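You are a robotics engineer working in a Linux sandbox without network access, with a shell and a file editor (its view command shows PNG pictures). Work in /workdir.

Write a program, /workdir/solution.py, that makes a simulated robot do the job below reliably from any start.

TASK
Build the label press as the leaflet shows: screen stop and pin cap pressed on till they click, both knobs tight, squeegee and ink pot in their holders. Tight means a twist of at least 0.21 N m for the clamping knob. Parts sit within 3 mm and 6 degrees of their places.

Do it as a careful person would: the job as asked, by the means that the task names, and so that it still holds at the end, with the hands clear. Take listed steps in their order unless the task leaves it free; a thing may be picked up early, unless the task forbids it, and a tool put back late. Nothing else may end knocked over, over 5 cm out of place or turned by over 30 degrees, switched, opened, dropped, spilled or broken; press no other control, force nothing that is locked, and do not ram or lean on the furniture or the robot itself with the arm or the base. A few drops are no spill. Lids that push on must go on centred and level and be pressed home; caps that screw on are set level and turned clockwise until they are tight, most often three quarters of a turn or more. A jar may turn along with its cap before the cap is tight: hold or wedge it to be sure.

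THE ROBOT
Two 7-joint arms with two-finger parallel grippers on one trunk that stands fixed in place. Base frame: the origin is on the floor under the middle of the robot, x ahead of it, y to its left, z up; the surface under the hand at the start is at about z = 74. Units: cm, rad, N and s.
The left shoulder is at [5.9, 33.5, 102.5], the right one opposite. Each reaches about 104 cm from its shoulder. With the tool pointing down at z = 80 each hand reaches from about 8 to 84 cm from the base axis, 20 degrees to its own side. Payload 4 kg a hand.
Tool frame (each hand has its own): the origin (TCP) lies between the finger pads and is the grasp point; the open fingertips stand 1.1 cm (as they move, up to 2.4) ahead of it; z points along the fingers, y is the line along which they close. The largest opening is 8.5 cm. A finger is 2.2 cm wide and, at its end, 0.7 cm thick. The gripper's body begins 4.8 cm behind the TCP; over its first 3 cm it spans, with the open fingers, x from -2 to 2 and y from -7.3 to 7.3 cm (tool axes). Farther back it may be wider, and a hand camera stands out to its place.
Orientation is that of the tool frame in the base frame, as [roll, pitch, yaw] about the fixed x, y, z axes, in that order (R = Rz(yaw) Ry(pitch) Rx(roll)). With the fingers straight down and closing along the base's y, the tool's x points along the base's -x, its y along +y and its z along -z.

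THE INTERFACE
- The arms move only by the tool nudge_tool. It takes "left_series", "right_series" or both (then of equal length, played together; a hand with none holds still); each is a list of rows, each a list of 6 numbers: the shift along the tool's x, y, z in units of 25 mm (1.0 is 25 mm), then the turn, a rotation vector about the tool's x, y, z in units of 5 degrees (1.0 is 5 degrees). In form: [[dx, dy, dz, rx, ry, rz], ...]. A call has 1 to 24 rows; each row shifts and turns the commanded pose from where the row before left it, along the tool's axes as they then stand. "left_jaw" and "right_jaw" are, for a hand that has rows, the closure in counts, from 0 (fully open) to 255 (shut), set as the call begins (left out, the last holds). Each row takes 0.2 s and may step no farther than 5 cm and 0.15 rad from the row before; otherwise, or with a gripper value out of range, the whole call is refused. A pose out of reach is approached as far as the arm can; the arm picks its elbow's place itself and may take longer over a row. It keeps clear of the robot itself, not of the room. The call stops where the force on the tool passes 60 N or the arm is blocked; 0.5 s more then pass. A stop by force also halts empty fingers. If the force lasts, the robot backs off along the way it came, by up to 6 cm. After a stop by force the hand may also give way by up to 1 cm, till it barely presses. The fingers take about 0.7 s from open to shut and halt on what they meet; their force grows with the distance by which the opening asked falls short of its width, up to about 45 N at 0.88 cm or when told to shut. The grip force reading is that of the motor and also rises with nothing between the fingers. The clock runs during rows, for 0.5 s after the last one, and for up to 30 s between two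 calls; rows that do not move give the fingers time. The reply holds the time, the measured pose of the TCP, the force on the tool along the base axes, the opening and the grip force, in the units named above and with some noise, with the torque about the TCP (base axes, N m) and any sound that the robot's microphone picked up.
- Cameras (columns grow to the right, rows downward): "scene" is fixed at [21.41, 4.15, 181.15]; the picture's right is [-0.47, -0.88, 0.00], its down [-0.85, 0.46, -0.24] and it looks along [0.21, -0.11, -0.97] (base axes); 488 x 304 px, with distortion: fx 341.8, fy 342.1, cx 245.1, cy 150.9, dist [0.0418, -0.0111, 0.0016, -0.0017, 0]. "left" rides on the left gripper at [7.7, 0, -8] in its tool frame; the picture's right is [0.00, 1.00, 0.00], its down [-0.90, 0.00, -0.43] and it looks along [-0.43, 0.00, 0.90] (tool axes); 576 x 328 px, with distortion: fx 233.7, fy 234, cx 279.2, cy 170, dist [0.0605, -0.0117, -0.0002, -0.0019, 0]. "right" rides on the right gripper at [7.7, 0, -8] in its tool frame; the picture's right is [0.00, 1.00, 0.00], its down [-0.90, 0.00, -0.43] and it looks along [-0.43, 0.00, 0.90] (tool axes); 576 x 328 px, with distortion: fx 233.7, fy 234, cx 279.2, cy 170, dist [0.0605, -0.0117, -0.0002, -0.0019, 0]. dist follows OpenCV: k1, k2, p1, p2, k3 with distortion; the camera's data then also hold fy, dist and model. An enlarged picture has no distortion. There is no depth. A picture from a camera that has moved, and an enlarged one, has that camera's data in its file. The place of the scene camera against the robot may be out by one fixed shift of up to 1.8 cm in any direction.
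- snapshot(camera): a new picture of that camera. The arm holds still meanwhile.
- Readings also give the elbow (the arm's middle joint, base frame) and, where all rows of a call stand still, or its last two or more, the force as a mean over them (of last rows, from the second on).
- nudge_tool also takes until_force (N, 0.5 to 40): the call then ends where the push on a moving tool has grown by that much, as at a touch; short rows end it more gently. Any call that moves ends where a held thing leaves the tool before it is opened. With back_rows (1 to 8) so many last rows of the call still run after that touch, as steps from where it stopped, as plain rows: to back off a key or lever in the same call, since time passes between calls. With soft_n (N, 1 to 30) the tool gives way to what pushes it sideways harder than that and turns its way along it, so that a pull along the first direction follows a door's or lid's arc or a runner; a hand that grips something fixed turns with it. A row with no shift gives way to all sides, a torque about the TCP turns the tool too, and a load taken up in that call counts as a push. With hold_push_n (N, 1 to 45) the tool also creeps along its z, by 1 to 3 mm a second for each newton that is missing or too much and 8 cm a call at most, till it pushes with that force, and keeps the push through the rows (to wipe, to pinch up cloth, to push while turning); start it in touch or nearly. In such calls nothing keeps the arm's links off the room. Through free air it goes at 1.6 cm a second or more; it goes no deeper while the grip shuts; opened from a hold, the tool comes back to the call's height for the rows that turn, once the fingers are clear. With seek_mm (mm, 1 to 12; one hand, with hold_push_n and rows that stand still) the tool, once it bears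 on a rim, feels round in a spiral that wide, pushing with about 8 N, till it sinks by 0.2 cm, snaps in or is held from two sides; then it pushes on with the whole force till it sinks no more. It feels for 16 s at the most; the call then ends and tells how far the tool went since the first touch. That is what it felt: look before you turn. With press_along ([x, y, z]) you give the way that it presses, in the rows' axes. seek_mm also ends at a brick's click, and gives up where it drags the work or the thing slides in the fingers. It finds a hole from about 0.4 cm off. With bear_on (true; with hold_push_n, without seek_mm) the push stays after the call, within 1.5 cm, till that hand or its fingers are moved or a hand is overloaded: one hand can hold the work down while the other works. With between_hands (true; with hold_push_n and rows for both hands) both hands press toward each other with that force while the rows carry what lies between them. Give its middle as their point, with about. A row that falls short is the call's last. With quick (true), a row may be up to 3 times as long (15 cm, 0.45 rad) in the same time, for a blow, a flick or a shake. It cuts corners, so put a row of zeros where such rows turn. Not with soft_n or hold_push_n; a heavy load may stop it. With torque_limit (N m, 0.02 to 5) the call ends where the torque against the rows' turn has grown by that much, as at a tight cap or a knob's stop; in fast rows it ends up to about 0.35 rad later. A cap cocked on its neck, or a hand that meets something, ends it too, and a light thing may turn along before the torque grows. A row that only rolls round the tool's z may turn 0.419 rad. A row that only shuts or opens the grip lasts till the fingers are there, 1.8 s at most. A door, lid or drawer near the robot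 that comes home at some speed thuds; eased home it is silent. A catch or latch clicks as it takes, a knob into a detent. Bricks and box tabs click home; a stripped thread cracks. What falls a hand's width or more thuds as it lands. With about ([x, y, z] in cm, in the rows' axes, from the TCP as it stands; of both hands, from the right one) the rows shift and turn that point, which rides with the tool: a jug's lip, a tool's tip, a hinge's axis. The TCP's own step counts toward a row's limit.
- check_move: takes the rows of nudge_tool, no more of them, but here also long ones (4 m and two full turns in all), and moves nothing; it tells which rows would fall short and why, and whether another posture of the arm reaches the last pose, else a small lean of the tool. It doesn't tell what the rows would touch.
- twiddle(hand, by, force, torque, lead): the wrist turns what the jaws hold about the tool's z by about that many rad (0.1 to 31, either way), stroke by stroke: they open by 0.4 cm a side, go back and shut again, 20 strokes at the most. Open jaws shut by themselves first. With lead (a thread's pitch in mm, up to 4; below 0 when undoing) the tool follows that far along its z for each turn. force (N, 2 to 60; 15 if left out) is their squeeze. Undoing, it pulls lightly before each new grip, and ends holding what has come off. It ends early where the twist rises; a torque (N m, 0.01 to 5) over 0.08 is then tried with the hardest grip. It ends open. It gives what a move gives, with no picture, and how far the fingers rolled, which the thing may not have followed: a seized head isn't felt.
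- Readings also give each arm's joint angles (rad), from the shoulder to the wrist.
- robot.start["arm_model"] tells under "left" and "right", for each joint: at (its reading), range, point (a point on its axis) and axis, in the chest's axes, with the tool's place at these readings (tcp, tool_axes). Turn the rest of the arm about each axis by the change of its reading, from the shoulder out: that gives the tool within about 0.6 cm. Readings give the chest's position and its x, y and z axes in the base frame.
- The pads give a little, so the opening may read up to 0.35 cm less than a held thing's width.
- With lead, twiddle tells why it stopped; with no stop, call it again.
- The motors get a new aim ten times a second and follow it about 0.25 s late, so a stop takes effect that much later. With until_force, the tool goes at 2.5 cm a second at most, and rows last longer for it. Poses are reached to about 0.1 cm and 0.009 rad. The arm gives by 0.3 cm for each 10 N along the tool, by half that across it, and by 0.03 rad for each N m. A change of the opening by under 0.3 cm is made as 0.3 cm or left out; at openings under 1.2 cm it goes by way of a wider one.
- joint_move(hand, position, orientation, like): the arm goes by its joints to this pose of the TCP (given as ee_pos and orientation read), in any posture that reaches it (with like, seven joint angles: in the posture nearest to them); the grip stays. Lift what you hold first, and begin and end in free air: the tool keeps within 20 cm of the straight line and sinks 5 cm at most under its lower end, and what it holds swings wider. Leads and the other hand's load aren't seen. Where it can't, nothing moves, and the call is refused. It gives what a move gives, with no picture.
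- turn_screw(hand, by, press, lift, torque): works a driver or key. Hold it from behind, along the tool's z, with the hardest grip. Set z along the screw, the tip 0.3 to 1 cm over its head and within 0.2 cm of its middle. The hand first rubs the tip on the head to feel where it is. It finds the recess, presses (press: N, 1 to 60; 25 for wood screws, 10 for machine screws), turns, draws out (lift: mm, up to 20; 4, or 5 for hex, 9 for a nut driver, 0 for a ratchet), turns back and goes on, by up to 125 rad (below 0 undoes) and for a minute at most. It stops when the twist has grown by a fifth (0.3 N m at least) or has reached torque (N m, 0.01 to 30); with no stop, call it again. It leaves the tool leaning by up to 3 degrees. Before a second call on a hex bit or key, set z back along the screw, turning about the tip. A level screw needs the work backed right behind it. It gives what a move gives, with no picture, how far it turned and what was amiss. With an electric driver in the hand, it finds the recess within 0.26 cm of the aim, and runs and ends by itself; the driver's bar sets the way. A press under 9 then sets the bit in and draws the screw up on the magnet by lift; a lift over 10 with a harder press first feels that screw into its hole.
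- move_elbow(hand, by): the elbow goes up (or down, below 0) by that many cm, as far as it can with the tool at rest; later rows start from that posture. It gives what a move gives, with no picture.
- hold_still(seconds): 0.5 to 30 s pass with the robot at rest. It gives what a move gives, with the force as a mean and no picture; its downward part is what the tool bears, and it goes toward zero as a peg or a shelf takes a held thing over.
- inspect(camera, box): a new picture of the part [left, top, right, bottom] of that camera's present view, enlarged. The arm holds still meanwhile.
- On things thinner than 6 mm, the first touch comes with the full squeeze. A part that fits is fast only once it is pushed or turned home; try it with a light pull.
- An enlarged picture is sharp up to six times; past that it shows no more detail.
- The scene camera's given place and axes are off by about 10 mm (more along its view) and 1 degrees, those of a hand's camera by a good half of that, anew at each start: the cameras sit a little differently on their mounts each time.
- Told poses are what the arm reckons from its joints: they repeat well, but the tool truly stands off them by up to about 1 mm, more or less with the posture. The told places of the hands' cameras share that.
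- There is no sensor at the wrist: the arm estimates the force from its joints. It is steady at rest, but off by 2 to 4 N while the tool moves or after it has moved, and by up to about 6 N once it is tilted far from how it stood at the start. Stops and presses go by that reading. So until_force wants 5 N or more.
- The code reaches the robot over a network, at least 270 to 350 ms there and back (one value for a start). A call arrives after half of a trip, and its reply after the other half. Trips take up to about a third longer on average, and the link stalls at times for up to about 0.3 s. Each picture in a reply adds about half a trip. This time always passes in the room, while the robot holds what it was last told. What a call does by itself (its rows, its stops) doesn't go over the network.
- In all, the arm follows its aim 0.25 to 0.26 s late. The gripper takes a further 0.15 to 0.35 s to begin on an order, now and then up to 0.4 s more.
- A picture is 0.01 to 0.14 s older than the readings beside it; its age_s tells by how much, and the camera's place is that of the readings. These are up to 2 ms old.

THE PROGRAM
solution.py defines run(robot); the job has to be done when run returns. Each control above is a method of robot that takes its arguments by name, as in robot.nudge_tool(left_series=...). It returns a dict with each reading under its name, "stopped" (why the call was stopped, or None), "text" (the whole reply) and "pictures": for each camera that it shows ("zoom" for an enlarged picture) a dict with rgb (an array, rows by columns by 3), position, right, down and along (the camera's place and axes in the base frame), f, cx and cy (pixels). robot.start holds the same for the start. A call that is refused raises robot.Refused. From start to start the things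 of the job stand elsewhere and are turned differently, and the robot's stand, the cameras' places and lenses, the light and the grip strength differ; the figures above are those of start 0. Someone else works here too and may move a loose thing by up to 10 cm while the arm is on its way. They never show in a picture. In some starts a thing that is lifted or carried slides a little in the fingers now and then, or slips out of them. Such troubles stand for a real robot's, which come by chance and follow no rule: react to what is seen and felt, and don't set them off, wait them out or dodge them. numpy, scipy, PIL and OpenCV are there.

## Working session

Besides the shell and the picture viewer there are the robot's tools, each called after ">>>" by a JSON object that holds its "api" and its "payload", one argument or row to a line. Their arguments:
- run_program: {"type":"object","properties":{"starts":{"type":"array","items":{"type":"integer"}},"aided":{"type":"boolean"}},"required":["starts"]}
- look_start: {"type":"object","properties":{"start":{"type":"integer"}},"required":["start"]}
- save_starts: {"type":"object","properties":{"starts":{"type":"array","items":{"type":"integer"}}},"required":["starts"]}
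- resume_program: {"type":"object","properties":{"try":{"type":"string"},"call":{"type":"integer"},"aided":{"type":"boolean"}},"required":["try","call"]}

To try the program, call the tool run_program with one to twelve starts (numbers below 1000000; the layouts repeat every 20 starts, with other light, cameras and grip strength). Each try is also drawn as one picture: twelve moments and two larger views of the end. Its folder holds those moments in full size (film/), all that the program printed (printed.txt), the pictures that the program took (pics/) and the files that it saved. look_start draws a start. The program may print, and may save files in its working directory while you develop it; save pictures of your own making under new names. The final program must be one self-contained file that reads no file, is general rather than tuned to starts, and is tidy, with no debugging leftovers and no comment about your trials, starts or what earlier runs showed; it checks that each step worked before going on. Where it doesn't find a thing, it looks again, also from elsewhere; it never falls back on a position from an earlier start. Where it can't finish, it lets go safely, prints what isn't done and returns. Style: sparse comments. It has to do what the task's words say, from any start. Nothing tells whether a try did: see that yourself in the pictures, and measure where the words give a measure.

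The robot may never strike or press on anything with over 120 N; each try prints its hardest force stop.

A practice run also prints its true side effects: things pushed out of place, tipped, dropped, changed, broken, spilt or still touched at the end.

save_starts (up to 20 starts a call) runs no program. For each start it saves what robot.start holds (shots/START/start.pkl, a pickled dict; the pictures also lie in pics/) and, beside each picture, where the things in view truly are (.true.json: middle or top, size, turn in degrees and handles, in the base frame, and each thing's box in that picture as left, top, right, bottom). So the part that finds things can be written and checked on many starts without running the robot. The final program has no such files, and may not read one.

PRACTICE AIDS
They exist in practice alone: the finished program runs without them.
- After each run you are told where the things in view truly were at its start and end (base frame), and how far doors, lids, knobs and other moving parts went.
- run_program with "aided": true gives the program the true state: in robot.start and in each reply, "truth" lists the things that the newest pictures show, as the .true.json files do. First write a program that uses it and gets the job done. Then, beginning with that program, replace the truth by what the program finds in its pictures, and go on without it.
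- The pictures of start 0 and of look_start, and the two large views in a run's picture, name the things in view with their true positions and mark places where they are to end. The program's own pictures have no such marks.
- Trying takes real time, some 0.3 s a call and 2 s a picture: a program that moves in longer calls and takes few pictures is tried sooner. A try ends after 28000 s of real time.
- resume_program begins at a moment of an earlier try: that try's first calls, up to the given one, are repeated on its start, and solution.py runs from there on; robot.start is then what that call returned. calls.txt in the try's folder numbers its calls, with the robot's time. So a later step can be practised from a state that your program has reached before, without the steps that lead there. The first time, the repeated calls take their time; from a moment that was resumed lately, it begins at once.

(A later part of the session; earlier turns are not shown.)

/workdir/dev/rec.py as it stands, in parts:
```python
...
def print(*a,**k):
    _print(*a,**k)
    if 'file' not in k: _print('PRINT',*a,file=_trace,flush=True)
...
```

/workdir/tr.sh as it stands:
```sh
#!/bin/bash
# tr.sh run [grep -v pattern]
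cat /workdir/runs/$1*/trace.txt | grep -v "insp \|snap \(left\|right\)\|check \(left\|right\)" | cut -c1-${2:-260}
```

```bash
cd /workdir; ./tr.sh 016_start45 330 | awk '/CHECKPOINT 499/{f=1} f' | head -120; ls runs
```

```text
CHECKPOINT 499
plan knob [ 0 48] [54 54] [inf 0.]
 # 501 675.3 nudge r22 [56.95, -72.11, 84.34] F[-1.6, -0.2, 0.1] w8.53 {'right_jaw': 0} 
relook knob [-0.2 0.14 0. 0. -0. -0. ] 0.56 0.75
 # 504 677.7 nudge r3 [56.83, -72.18, 80.1] F[-0.3, -0.6, 2.5] w5.24 {'right_jaw': 99} 
 # 505 679.6 nudge r1 [56.77, -72.15, 77.25] F[0.0, -0.6, 0.8] w5.24 {'until_force': 9} 
 # 506 681.4 nudge r1 [56.77, -72.2, 77.3] F[0.0, -0.6, 1.0] w2.88 {'right_jaw': 255} 
 # 507 682.6 nudge r2 [56.84, -72.23, 79.4] F[-0.1, 0.1, 0.7] w2.88 
 # 508 684.0 nudge r3 [56.84, -72.17, 84.38] F[-0.1, -0.4, -0.3] w2.88 
regard knob (([-0.08, 0.04, -0.03, 0. , -0. , 0. ]), 0.22, 0.43) (([-0.03, 0.07, -0.17, -0. , 0.04, 0. ]), 0.4, 0.6)
 # 511 689.9 nudge r21 [41.44, -26.53, 87.76] F[0.3, -0.1, 2.1] w2.88 
register [0.191 0.036 0.169 0.003 0.004 0.006] 0.61 400
head [ 0.129 -0.051 -0.005 -0.002 -0.001 0.001] 0.54 247
regard knob (([ 0.01, 0.05, 0. , 0. , -0.02, 0. ]), 0.58, 0.82) (([ 0.01, 0.05, 0. , 0. , -0.03, 0. ]), 0.6, 0.84)
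line up [ 0.096 0.261 -1.171 0.015 -0.008 0. ]
 # 515 692.7 nudge r2 [41.52, -26.3, 86.55] F[-0.3, 0.0, 2.1] w2.88 
register [ 0.014 -0.043 0.027 -0.001 -0. 0. ] 0.61 365
head [ 0.091 -0.046 0.005 -0.001 -0.002 0.001] 0.62 230
regard knob (([ 0.01, 0.01, -0. , 0. , -0.01, 0. ]), 0.55, 0.8) (([ 0.01, 0.01, -0. , 0. , -0.02, 0. ]), 0.55, 0.79)
line up [-0.023 0.024 0.144 0.015 -0.008 0. ]
 # 518 694.9 nudge r1 [41.53, -26.32, 86.66] F[-1.1, 0.3, 0.6] w2.88 
 # 519 697.3 nudge r6 [41.59, -26.32, 85.37] F[-0.1, -0.1, 3.5] w2.88 {'until_force': 6} stopped in row 6 (right hand): TOUCH
short 0.48
 # 520 764.3 twidd r0 [41.58, -26.21, 85.11] F[0.2, 0.3, -0.2] w4.19 {'by': 25, 'torque': 0.35, 'lead': 0.8} fingers rolled: 17.453 | strokes: 6
 # 521 824.0 twidd r0 [41.65, -26.19, 84.94] F[-1.5, 0.4, 2.3] w4.19 {'by': 25, 'torque': 0.35, 'lead': 0.8} fingers rolled: 12.566 | strokes: 5
 # 522 877.6 twidd r0 [41.68, -26.32, 84.9] F[-0.7, -0.2, 0.6] w4.19 {'by': 25, 'torque': 0.35, 'lead': 0.8} fingers rolled: 7.976 | strokes: 5 | stopped: the twist at the wrist rose to the torque asked for
short 0.01
 # 523 879.5 nudge r1 [41.69, -26.32, 84.91] F[-0.7, 0.2, 0.6] w2.88 {'right_jaw': 255} 
 # 524 881.3 nudge r5 [41.72, -26.31, 84.91] F[-0.8, -0.8, 2.0] w2.88 {'torque_limit': 0.5} 
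twist [ 0.07 -0.18 0.04] [ 3.13 -0.002 -1.639]
 # 525 883.5 nudge r5 [41.73, -26.29, 84.91] F[-0.4, 0.5, 0.4] w2.88 {'torque_limit': 0.5} 
twist [-0.12 -0.13 0.15] [ 3.131 -0.002 -1.661]
 # 526 885.3 nudge r5 [41.72, -26.3, 84.91] F[0.7, 0.1, 1.1] w2.88 {'torque_limit': 0.5} 
twist [-0.14 0.16 0.14] [ 3.131 -0.002 -1.691]
 # 527 887.1 nudge r5 [41.72, -26.3, 84.91] F[0.2, -0.2, 1.1] w2.88 {'torque_limit': 0.5} 
twist [-0.12 0.03 0.22] [ 3.131 0. -1.71 ]
 # 528 888.9 nudge r5 [41.72, -26.3, 84.91] F[0.2, -0.3, 2.0] w2.88 {'torque_limit': 0.5} 
twist [ 0.04 0.18 -0.01] [ 3.131 0. -1.739]
 # 529 891.5 nudge r5 [41.72, -26.3, 84.91] F[1.8, -0.7, 2.1] w2.88 {'torque_limit': 0.5} 
twist [ 0.06 0.36 -0.01] [ 3.131 0. -1.766]
 # 530 893.1 nudge r1 [41.73, -26.3, 84.91] F[0.7, -0.1, 1.5] w3.72 {'right_jaw': 143} 
 # 531 894.3 nudge r2 [41.74, -26.26, 86.95] F[-0.1, 0.9, 0.6] w3.72 
 # 532 895.7 nudge r3 [41.72, -26.26, 92.01] F[-0.8, -0.1, -0.6] w3.72 
 # 533 897.5 nudge r1 [41.74, -26.27, 91.97] F[-0.4, -0.1, 0.2] w8.49 {'right_jaw': 0} 
register [ 0.018 0.052 -0.126 -0.004 -0.007 0.001] 0.5 222
head [ 0.071 -0.015 0.001 -0.002 0.005 -0.013] 0.64 212
examine knob [-0.032 0.065 0.037 -0.011 0.003 -0. ] 0.29 208 0.76 7.2
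 # 538 904.2 nudge r20 [39.58, -29.52, 90.24] F[-1.0, 1.1, 2.6] w8.49 {'right_jaw': 0} 
register [ 0.073 -0.021 0.093 -0. 0.002 0.009] 0.72 317
head [ 0.028 0.043 -0.012 -0.004 0.001 -0.015] 0.59 232
examine knob [ 0.032 0.095 -0.003 -0.003 0.002 -0. ] 0.6 180 0.89 6.9
CHECKPOINT 540
plan knob [ 9 48] [39 54] [0.87 0.02]
 # 542 907.9 nudge r4 [37.27, -46.54, 84.46] F[0.2, 2.9, 1.6] w8.49 {'right_jaw': 0} 
relook knob [ 0.01 0.07 0. -0. 0. -0. ] 0.62 0.67
 # 545 910.1 nudge r3 [37.45, -46.43, 80.12] F[0.8, -0.9, 3.5] w5.21 {'right_jaw': 99} 
 # 546 912.0 nudge r1 [37.47, -46.41, 77.4] F[-2.0, 0.8, 2.7] w5.21 {'until_force': 9} 
 # 547 914.1 nudge r1 [37.51, -46.44, 77.42] F[-1.7, 1.3, 2.6] w2.85 {'right_jaw': 255} 
 # 548 915.6 nudge r3 [37.49, -46.4, 79.43] F[-1.0, 0.0, -1.4] w2.85 
 # 549 917.0 nudge r3 [37.48, -46.35, 84.5] F[-0.8, 0.3, -0.3] w2.85 
regard knob (([-0.02, 0.05, -0.01, -0. , 0. , -0. ]), 0.29, 0.51) (([-0.04, 0.05, -0.01, -0. , 0.04, 0. ]), 0.36, 0.57)
 # 552 919.6 nudge r5 [41.2, -32.15, 87.97] F[-0.7, 0.2, 1.1] w2.85 
register [ 0.012 0.015 -0.021 -0. 0.001 0. ] 0.35 153
head [ 0.075 0.04 -0.005 -0.003 0.001 -0.009] 0.46 219
regard knob (([ 0.01, 0.07, 0. , -0. , -0.01, 0. ]), 0.56, 0.8) (([ 0.02, 0.07, 0.01, -0. , -0.02, 0. ]), 0.59, 0.83)
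line up [-0.008 0.01 -1.313 0.015 -0.007 0. ]
 # 556 922.5 nudge r2 [41.18, -32.22, 86.62] F[1.9, 0.4, 2.2] w2.85 
register [ 0.039 0.04 -0.029 0.001 -0. 0.004] 0.41 114
head [ 0.125 0.026 0.002 -0.001 0.001 -0.013] 0.49 175
regard knob (([ 0.01, 0.01, -0. , 0. , -0.01, 0. ]), 0.61, 0.86) (([-0.09, 0. , 0.14, -0. , -0.04, 0. ]), 0.47, 0.71)
line up [-0.012 0.021 0.039 0.014 -0.005 0. ]
 # 559 924.7 nudge r1 [41.14, -32.28, 86.59] F[-0.4, 0.2, 2.0] w2.85 
 # 560 927.0 nudge r6 [41.23, -32.26, 85.53] F[-0.9, 0.4, 2.8] w2.85 {'until_force': 6} stopped in row 6 (right hand): TOUCH
short 0.67
 # 561 944.4 nudge r3 [41.2, -32.48, 85.42] F[2.6, 2.1, 7.4] w2.85 {'hold_push_n': 9, 'press_along': [0.02, 0.0, 1.0], 'seek_mm': 3} the right tool went since the first touch: [-0.01, -0.22, -0.13]
short 0.56
 # 562 1010.9 twidd r0 [41.34, -32.38, 85.5] F[1.0, -0.2, 1.5] w4.25 {'by': 25, 'torque': 0.35, 'lead': 0.8} fingers rolled: 17.628 | strokes: 6
 # 563 1071.6 twidd r0 [41.27, -32.34, 85.67] F[-1.9, -0.4, 0.6] w4.25 {'by': 25, 'torque': 0.35, 'lead': 0.8} fingers rolled: 12.566 | strokes: 5
 # 564 1124.5 twidd r0 [41.29, -32.27, 85.69] F[0.7, 0.5, 1.9] w4.25 {'by': 25, 'torque': 0.35, 'lead': 0.8} fingers rolled: 7.854 | strokes: 5 | stopped: the twist at the wrist rose to the torque asked for
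short 0.83
PRINT the knob does not run down
 # 565 1127.0 nudge r4 [41.17, -32.28, 89.74] F[0.0, -0.4, -0.4] w4.25 {'until_force': 15} 
 # 567 1129.6 nudge r7 [53.12, -14.05, 80.34] F[-0.7, -2.3, 1.9] w4.25 
regard knob (([ 0.01, 0. , 0.01, -0. , 0. , -0. ]), 0.04, -0.26) (([-0.33, 0. , -0.32, 0. , -0. , 0. ]), 0.07, -0.27)
 # 570 1131.6 nudge r1 [53.09, -14.3, 78.44] F[0.1, -0.2, 2.5] w4.25 
 # 571 1133.4 nudge r5 [53.03, -14.19, 77.32] F[-2.1, 1.7, 0.4] w4.25 {'until_force': 6} 
 # 572 1134.9 nudge r1 [53.14, -14.24, 77.3] F[-0.8, 1.2, 0.1] w3.91 {'right_jaw': 135} 
 # 573 1136.3 nudge r3 [53.1, -14.28, 79.28] F[-0.6, -0.3, 0.0] w3.91 
 # 574 1137.6 nudge r2 [53.15, -14.29, 84.22] F[-1.2, 1.3, 0.1] w3.91 
CHECKPOINT 574
plan knob [48 48] [39 54] [0.25 0. ]
 # 576 1143.5 nudge r22 [52.96, -14.14, 84.51] F[0.1, -1.2, 1.5] w8.53 {'right_jaw': 0} 
relook knob [ 0.35 -1.03 0. 0. 0. -0.07] 0.02 -1.0
PRINT the knob is no longer where it lay
hint [ 52.8 -14. 75. ]
 # 582 1148.8 nudge r12 [49.33, -14.05, 97.26] F[-1.0, -1.3, 0.3] w8.53 {'right_jaw': 0} 
 # 585 1152.8 nudge r11 [34.12, -60.09, 106.04] F[1.5, 1.5, 1.8] w8.53 
 # 587 1157.4 joint l0 [50.53, 15.06, 105.37] F[1.6, 1.0, -1.9] w0.0 
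 # 589 1159.2 nudge l1 [50.54, 15.09, 105.3] F[2.4, 0.3, -1.1] w8.53 {'left_jaw': 0} 
 # 592 1167.8 joint l0 [26.52, 18.08, 105.28] F[2.3, 0.8, -1.3] w8.49 
 # 594 1169.2 nudge l1 [26.61, 17.98, 105.36] F[1.4, -0.1, -1.2] w8.49 {'left_jaw': 0} 
 # 596 1177.8 joint l0 [34.02, 60.01, 106.02] F[2.0, -0.8, -1.0] w8.49 
 # 598 1179.1 nudge l1 [34.02, 59.99, 105.97] F[1.3, 0.2, -1.1] w8.49 
 # 600 1182.8 joint r0 [50.45, -19.98, 105.3] F[-1.3, 0.0, 0.6] w8.53 
 # 602 1184.1 nudge r1 [50.57, -20.24, 105.28] F[-1.4, 0.4, 1.4] w8.53 {'right_jaw': 0} 
 # 605 1189.8 joint r0 [50.45, -55.08, 105.29] F[-0.4, 1.4, 2.2] w8.53 
 # 607 1191.2 nudge r1 [50.6, -55.11, 105.22] F[-1.7, 1.6, 3.6] w8.53 {'right_jaw': 0} 
 # 610 1198.8 joint r0 [26.49, -58.03, 105.27] F[0.3, -1.2, 2.4] w8.53 
 # 612 1200.3 nudge r1 [26.55, -58.18, 105.26] F[0.4, 0.2, 2.9] w8.53 {'right_jaw': 0} 
 # 615 1214.9 joint r0 [26.41, -20.05, 105.32] F[-1.8, 1.3, 1.5] w8.53 
 # 617 1216.2 nudge r1 [26.7, -20.07, 105.2] F[-2.2, 1.2, 1.0] w8.53 {'right_jaw': 0} 
 # 619 1224.4 joint r0 [33.99, -60.05, 105.98] F[-0.9, 1.0, 1.6] w8.53 
 # 621 1225.7 nudge r1 [34.2, -60.04, 106.01] F[-0.6, 0.5, 0.3] w8.53 
 # 623 1231.6 joint l0 [38.48, 0.04, 101.0] F[2.7, 1.3, -1.6] w8.49 
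 # 625 1233.0 nudge l1 [38.64, 0.07, 99.36] F[2.0, 0.1, -0.8] w8.49 {'left_jaw': 0} 
 # 629 1237.1 nudge l6 [64.52, 7.77, 99.37] F[2.2, 0.5, -1.4] w8.49 {'left_jaw': 0} 
 # 633 1240.9 nudge l8 [40.59, 36.13, 99.49] F[2.4, 0.5, -0.8] w8.49 {'left_jaw': 0} 
 # 637 1245.9 nudge l9 [18.63, 2.16, 99.45] F[1.8, 0.6, -1.6] w8.49 {'left_jaw': 0} 
 # 641 1250.0 nudge l8 [27.55, 36.03, 98.99] F[0.8, -0.7, -0.5] w8.49 {'left_jaw': 0} 
 # 644 1253.8 nudge l6 [34.11, 59.83, 106.11] F[0.6, 0.4, -1.1] w8.49 
002_start0
003_start0
004_start0
005_start0
006_start21
007_start20
007_start22
007_start23
007_start24
007_start25
007_start26
007_start27
007_start28
007_start29
007_start32
007_start34
007_start37
008_start25
008_start30
008_start31
009_start40
009_start42
009_start45
010_start45
011_start45
012_start45
013_start45
014_start45
015_start45
016_start45
```

```bash
cd /workdir; ls runs/016_start45 | head -30; tail -5 runs/016_start45/calls.txt; cat runs/016_start45/printed.txt | tail; ls runs/016_start45/film; cat dev/env.py; cat /tmp/v.py; cat /tmp/t6.py
```

```text
calls.txt
film
film.png
log.pkl
marks.pkl
pics
printed.txt
solution.py
state_404.pkl
state_446.pkl
state_473.pkl
state_499.pkl
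state_540.pkl
state_574.pkl
trace.txt
742 1391.1 s snapshot
743 1391.9 s check_move
744 1392.2 s check_move
745 1396.0 s nudge_tool
746 1396.3 s snapshot
    plan = self.fetch(seat.kind, [shifted(goal, -way * backs[0] + Z * 3), *(shifted(goal, -way * back) for back in backs)],
                      self.hands_toward(-way))
  File "solution.py", line 1760, in fetch
    planner = Planner(self, self.locate(kind))
                            ~~~~~~~~~~~^^^^^^
  File "solution.py", line 1660, in locate
    raise Lost(f"the {kind.name} is not to be found")
<run_path>.Lost: the knob is not to be found

# real 1212 s, waiting 1193 s; robot 1396 s
00_453s.png
01_503s.png
02_558s.png
03_588s.png
04_654s.png
05_764s.png
06_878s.png
07_1011s.png
08_1130s.png
09_1190s.png
10_1320s.png
11_1397s.png
import glob as _g
note=lambda *a:None
for _f in sorted(_g.glob('/workdir/src/*.py')): exec(compile(open(_f).read(),_f,'exec'))
for _f in ('tools','data'): exec(compile(open(f'/workdir/dev/{_f}.py').read(),_f,'exec'))
np.set_printoptions(precision=3,suppress=True,linewidth=170)
exec(open('dev/env.py').read())
R=Run(sys.argv[1]); ns=[int(a) for a in sys.argv[4:]]
if not ns or ns[0]<0: ns=sorted(R.by)[ns[0]:]
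save('a.png',[overlay(R.view(n),float(sys.argv[3]),1.2) for n in ns],int(sys.argv[2]),1,[str(n) for n in ns])
exec(open('dev/env.py').read())
R=Run(sys.argv[1]); lo,hi=int(sys.argv[2]),int(sys.argv[3])
for n in sorted(R.by):
    if not lo<=n<=hi or R.log[R.by[n]][0]!='snapshot': continue
    views=[R.view(n)]+([R.view(n+1)] if n+1 in R.by else [])
    v=views[0]
    base=[T for k,T,f in v.things if k is BASE][0]
    bodies=[(k.shape,T) for k,T,f in v.things if k is not BASE]+([(v.held[0].shape,v.held[1])] if v.held else [])
    fit=settle(BASE.shape,base,views,np.array([.2,.2,.1,.005,.005,.01]),(span(.6),span(.6),span(.15,.15)),bodies,frame(v.eye))
    if fit.count<100: continue
    mv=base@inv(fit.T)
    for w in views: w.told=mv@w.told
    out=f'{n} base {fit.support:.2f}/{fit.count:.0f}'
    for k,T,f in v.things:
        if f and k in (HEAD,SCREEN,BAR):
            P=base@frame({HEAD:(0,10.5,5.3),SCREEN:(0,-1.6,6.1),BAR:(0,7,6.5)}[k])
            if k is BAR and (inv(P)@T)[0,0]<0: P=P@spin(Z*math.pi)
            oth=[b for b in bodies if b[1] is not T]
            ft=settle(k.shape,P,views,np.array([.3,.3,.05,.02,.01,.05]),(span(.6),span(.3),[0]),oth,turns=[spin(Z*a) for a in span(.06,.015)])
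            g=gap(inv(base)@P,inv(base)@ft.T)
            out+=f' | {k.name[-6:]} {g[0]:.2f} {g[1]:.2f} {g[2]:.2f} rx{g[3]:.3f} yaw{g[5]:.3f} ({ft.support:.2f})'
    print(out)
```

```bash
cd /workdir; cp solution.py /tmp/keep_solution.py; cat > solution.py <<'E'
import numpy as np
def run(robot):
    def tq(n=5):
        T=[]
        for _ in range(n):
            r=robot.hold_still(seconds=0.5); T.append(r['right_torque'])
        T=np.array(T); return T.mean(0).round(2), T[:,2].std().round(2), r['right_orientation'][2], r.get('heard')
    r=robot.nudge_tool(right_series=[[0]*6],right_jaw=120)
    print('open',*tq(8))
    r=robot.hold_still(seconds=5); print(r['text'])
    robot.nudge_tool(right_series=[[0]*6],right_jaw=255)
    print('shut',*tq())
    for k in range(24):
        r=robot.nudge_tool(right_series=[[0,0,0,0,0,0.4]]*3)
        a=tq(4)
        print(k,*a,r['right_opening'],r.get('heard'),r['stopped'])
        if abs(a[0][2])>2.0: break
E
```

```text
(no output)
```

>>> {"api": "resume_program", "payload": {
  "try": "016_start45",
  "call": 523
}}

```text
start 45: the program ran to its end; ended at 1065 s after 136 calls; force stops 0; side effects: lp knob1 is still touched; picture: runs/017_start45/film.png
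truly, at the start (base frame, cm): press base middle [34.3, -28.9, 77.3], turned -94.0 degrees; platen post middle [24.4, 13.1, 76.0], turned -6.0 degrees; label platen middle [23.7, 3.6, 75.0], turned 139.0 degrees; hinge block middle [55.8, -31.8, 77.7], turned 119.0 degrees; hinge block middle [30.6, -46.7, 77.7], turned -44.0 degrees; press head middle [55.3, -55.3, 75.7], turned 105.0 degrees; hinge pin middle [51.4, -1.6, 76.4], turned 0.0 degrees; printing screen middle [32.8, -73.5, 74.7], turned -149.0 degrees; clamp bar middle [24.9, -10.8, 74.5], turned -3.0 degrees; squeegee middle [38.9, 8.4, 74.9], turned -120.0 degrees; white ink pot middle [45.4, 22.4, 76.0], turned -56.0 degrees; pin cap middle [46.4, -44.2, 75.0], turned 90.0 degrees; screen stop middle [32.1, -1.0, 74.9], turned 109.0 degrees; clamping knob middle [37.3, -46.3, 75.1], turned -89.0 degrees; clamping knob middle [56.9, -72.2, 75.1], turned -166.0 degrees; leaflet middle [73.6, -35.7, 87.3], turned -82.0 degrees
truly, at the end (base frame, cm): press base middle [34.3, -28.9, 77.3], turned -94.0 degrees; label platen middle [31.2, -28.7, 78.7], turned 86.0 degrees; hinge block middle [44.5, -34.9, 78.4], turned 86.0 degrees; hinge block middle [45.2, -24.2, 78.4], turned 86.0 degrees; press head middle [42.9, -29.4, 80.9], turned -95.0 degrees; hinge pin middle [44.9, -29.1, 80.4], turned 176.0 degrees; printing screen middle [32.9, -28.8, 80.8], turned -93.0 degrees; clamp bar middle [41.4, -29.3, 81.0], turned 87.0 degrees; squeegee middle [38.9, 8.4, 74.9], turned -120.0 degrees; white ink pot middle [45.4, 22.4, 76.0], turned -56.0 degrees; pin cap middle [44.3, -36.8, 80.4], turned 176.0 degrees; screen stop middle [23.7, -28.2, 77.5], turned 25.0 degrees; clamping knob middle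 [37.3, -46.3, 75.1], turned -89.0 degrees; clamping knob middle [41.7, -26.3, 82.7], turned -53.0 degrees; leaflet middle [73.6, -35.7, 87.3], turned -82.0 degrees
open [ 0.04 -0.08 -0.16] 0.0 -1.618 None
t: 897.1
left_ee_pos: [34.29, 60.01, 105.99]
left_orientation: [-3.142, -0.002, 0.695]
left_force: [0.8, 0.1, -1.4]
left_mean force: [0.83, 0.13, -1.44]
left_torque: [-0.14, 0.2, 0.09]
left_opening: 0.0
left_grasp_force: 22.7
left_joint angles: [-0.506, 0.199, 0.325, 1.597, -0.065, 1.354, 0.141]
left_elbow: [13.21, 37.59, 143.69]
right_ee_pos: [41.71, -26.3, 84.93]
right_orientation: [3.131, -0.002, -1.618]
right_force: [-0.7, -0.3, 0.7]
right_mean force: [-0.71, -0.18, 0.71]
right_torque: [0.05, -0.08, -0.16]
right_opening: 4.53
right_grasp_force: 0.0
right_joint angles: [0.579, 0.459, 0.534, 2.072, -0.351, 0.71, -1.436]
right_elbow: [22.2, -23.19, 140.1]
chest position: [-0.01, -0.0, 102.48]
chest axes: [[1.0, 0.0, 0.0], [0.0, 1.0, 0.0], [0.0, 0.0, 1.0]]
shut [ 0.08 -0.1  -0.16] 0.01 -1.618 None
0 [-0.1   0.19 -0.05] 0.04 -1.717 None 2.88 None None
1 [ 0.01 -0.05 -0.09] 0.09 -1.822 None 2.88 None None
2 [ 0.15  0.12 -0.04] 0.08 -1.929 None 2.88 None None
3 [-0.05 -0.08  0.11] 0.04 -2.033 None 2.88 None None
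4 [-0.14  0.13  0.08] 0.09 -2.136 None 2.85 None None
5 [0.08 0.15 0.05] 0.09 -2.237 None 2.88 None None
6 [ 0.01  0.1  -0.05] 0.04 -2.347 None 2.88 None None
7 [-0.11  0.07 -0.07] 0.06 -2.454 None 2.88 None None
8 [ 0.08 -0.05 -0.12] 0.03 -2.557 None 2.85 None None
9 [ 0.01  0.05 -0.2 ] 0.08 -2.658 None 2.88 None None
10 [ 0.08  0.12 -0.06] 0.05 -2.763 None 2.88 None None
11 [ 0.06  0.1  -0.11] 0.07 -2.869 None 2.88 None None
12 [-0.12 -0.18 -0.04] 0.07 -2.974 None 2.85 None None
13 [-0.04 -0.08  0.13] 0.04 -3.077 None 2.88 None None
14 [-0.26 -0.16  0.09] 0.04 3.098 None 2.88 None None
15 [-0.12 -0.04 -0.13] 0.05 2.995 None 2.88 None None
16 [-0.02 -0.09 -0.06] 0.06 2.887 None 2.85 None None
17 [ 0.14  0.1  -0.09] 0.08 2.788 None 2.85 None None
18 [ 0.06 -0.21 -0.13] 0.04 2.683 None 2.88 None None
19 [-0.06 -0.1   0.03] 0.02 2.576 None 2.88 None None
20 [ 0.01 -0.1   0.08] 0.06 2.47 None 2.85 None None
21 [-0.16 -0.12 -0.01] 0.06 2.372 None 2.88 None None
22 [-0.29 -0.08 -0.03] 0.02 2.262 None 2.88 None None
23 [-0.15  0.06  0.04] 0.03 2.154 None 2.88 None None
```

```bash
cd /workdir; cat > solution.py <<'E'
import numpy as np
def run(robot):
    def knob():
        r=robot.snapshot(camera='right')
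        k=[t for t in r['truth'] if 'knob' in str(t.get('name',t))] if isinstance(r['truth'],list) else r['truth']
        return k
    print(knob())
    def probe(tag,rz):
        for lim in (0.05,0.1,0.2,0.3,0.5,0.8):
            a=robot.hold_still(seconds=0.5)['right_orientation'][2]
            r=robot.nudge_tool(right_series=[[0,0,0,0,0,rz]]*8,torque_limit=lim)
            print(tag,lim,round(r['right_orientation'][2]-a,3),r['right_torque'],r['stopped'] and r['stopped'][:40],r.get('heard'))
    robot.nudge_tool(right_series=[[0]*6],right_jaw=120)
    probe('open',0.3)
    robot.nudge_tool(right_series=[[0,0,0,0,0,-1]]*14)
    robot.nudge_tool(right_series=[[0]*6],right_jaw=255)
    print(knob())
    probe('shut',0.3)
    print(knob())
    probe('shut',0.6)
    print(knob())
E
```

```text
(no output)
```

>>> {"api": "resume_program", "payload": {
  "try": "016_start45",
  "call": 523,
  "aided": true
}}

```text
start 45: the program ran to its end; ended at 948 s after 43 calls; force stops 0; side effects: lp knob1 is still touched; picture: runs/018_start45/film.png
truly, at the start (base frame, cm): press base middle [34.3, -28.9, 77.3], turned -94.0 degrees; platen post middle [24.4, 13.1, 76.0], turned -6.0 degrees; label platen middle [23.7, 3.6, 75.0], turned 139.0 degrees; hinge block middle [55.8, -31.8, 77.7], turned 119.0 degrees; hinge block middle [30.6, -46.7, 77.7], turned -44.0 degrees; press head middle [55.3, -55.3, 75.7], turned 105.0 degrees; hinge pin middle [51.4, -1.6, 76.4], turned 0.0 degrees; printing screen middle [32.8, -73.5, 74.7], turned -149.0 degrees; clamp bar middle [24.9, -10.8, 74.5], turned -3.0 degrees; squeegee middle [38.9, 8.4, 74.9], turned -120.0 degrees; white ink pot middle [45.4, 22.4, 76.0], turned -56.0 degrees;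 pin cap middle [46.4, -44.2, 75.0], turned 90.0 degrees; screen stop middle [32.1, -1.0, 74.9], turned 109.0 degrees; clamping knob middle [37.3, -46.3, 75.1], turned -89.0 degrees; clamping knob middle [56.9, -72.2, 75.1], turned -166.0 degrees; leaflet middle [73.6, -35.7, 87.3], turned -82.0 degrees
truly, at the end (base frame, cm): press base middle [34.3, -28.9, 77.3], turned -94.0 degrees; platen post middle [31.2, -28.7, 76.7], turned 176.0 degrees; hinge block middle [44.5, -34.9, 78.4], turned 86.0 degrees; hinge block middle [45.2, -24.2, 78.4], turned 86.0 degrees; press head middle [42.9, -29.3, 80.9], turned -95.0 degrees; printing screen middle [32.9, -28.8, 80.8], turned -93.0 degrees; clamp bar middle [41.4, -29.2, 81.0], turned 87.0 degrees; squeegee middle [38.9, 8.4, 74.9], turned -120.0 degrees; white ink pot middle [45.4, 22.4, 76.0], turned -56.0 degrees; pin cap middle [44.3, -36.8, 80.5], turned 176.0 degrees; clamping knob middle [37.3, -46.3, 75.1], turned -89.0 degrees; clamping knob middle [41.7, -26.2, 82.7], turned -44.0 degrees; leaflet middle [73.6, -35.7, 87.3], turned -82.0 degrees
[{'name': 'clamping knob', 'centre': [37.3, -46.3, 75.1], 'size': [2.9, 2.9, 2.3], 'yaw': -89.0, 'tilt': 0, 'foot_top_z': [74.0, 76.3]}, {'name': 'clamping knob', 'centre': [41.6, -26.3, 82.7], 'size': [2.9, 2.9, 2.3], 'yaw': -29.0, 'tilt': 0, 'foot_top_z': [81.5, 83.8]}]
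open 0.05 -0.211 [-0.13, 0.03, -0.18] None None
open 0.1 -0.211 [-0.04, -0.16, -0.15] None None
open 0.2 -0.208 [0.02, -0.24, -0.21] None None
open 0.3 -0.209 [0.0, -0.06, -0.19] None None
open 0.5 -0.207 [-0.01, -0.1, -0.19] None None
open 0.8 -0.208 [0.17, 0.07, -0.2] None None
[{'name': 'clamping knob', 'centre': [37.3, -46.3, 75.1], 'size': [2.9, 2.9, 2.3], 'yaw': -89.0, 'tilt': 0, 'foot_top_z': [74.0, 76.3]}, {'name': 'clamping knob', 'centre': [41.7, -26.3, 82.7], 'size': [2.9, 2.9, 2.3], 'yaw': -29.0, 'tilt': 0, 'foot_top_z': [81.5, 83.8]}]
shut 0.05 -0.022 [-0.04, -0.23, -0.37] stopped in row 3 (right hand): the torqu None
shut 0.1 -0.014 [0.25, -0.23, -0.28] stopped in row 3 (right hand): the torqu None
shut 0.2 -0.026 [-0.04, -0.16, -0.43] stopped in row 3 (right hand): the torqu None
shut 0.3 -0.014 [0.06, 0.0, -0.28] stopped in row 3 (right hand): the torqu None
shut 0.5 -0.074 [0.25, 0.0, -0.4] stopped in row 4 (right hand): the torqu None
shut 0.8 -0.197 [0.06, 0.13, 0.11] None None
[{'name': 'clamping knob', 'centre': [37.3, -46.3, 75.1], 'size': [2.9, 2.9, 2.3], 'yaw': -89.0, 'tilt': 0, 'foot_top_z': [74.0, 76.3]}, {'name': 'clamping knob', 'centre': [41.7, -26.2, 82.7], 'size': [2.9, 2.9, 2.3], 'yaw': -42.0, 'tilt': 0, 'foot_top_z': [81.5, 83.8]}]
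shut 0.05 -0.01 [0.08, 0.06, -0.24] stopped in row 2 (right hand): the torqu None
shut 0.1 -0.025 [-0.05, -0.01, -0.16] stopped in row 2 (right hand): the torqu None
shut 0.2 -0.04 [0.13, 0.0, -0.28] stopped in row 3 (right hand): the torqu None
shut 0.3 -0.055 [0.16, 0.0, -0.38] stopped in row 3 (right hand): the torqu None
shut 0.5 -0.408 [-0.12, 0.01, -0.07] None None
shut 0.8 -0.41 [-0.45, 0.01, 0.17] None None
[{'name': 'clamping knob', 'centre': [37.3, -46.3, 75.1], 'size': [2.9, 2.9, 2.3], 'yaw': -89.0, 'tilt': 0, 'foot_top_z': [74.0, 76.3]}, {'name': 'clamping knob', 'centre': [41.7, -26.2, 82.7], 'size': [2.9, 2.9, 2.3], 'yaw': -44.0, 'tilt': 0, 'foot_top_z': [81.5, 83.8]}]
```

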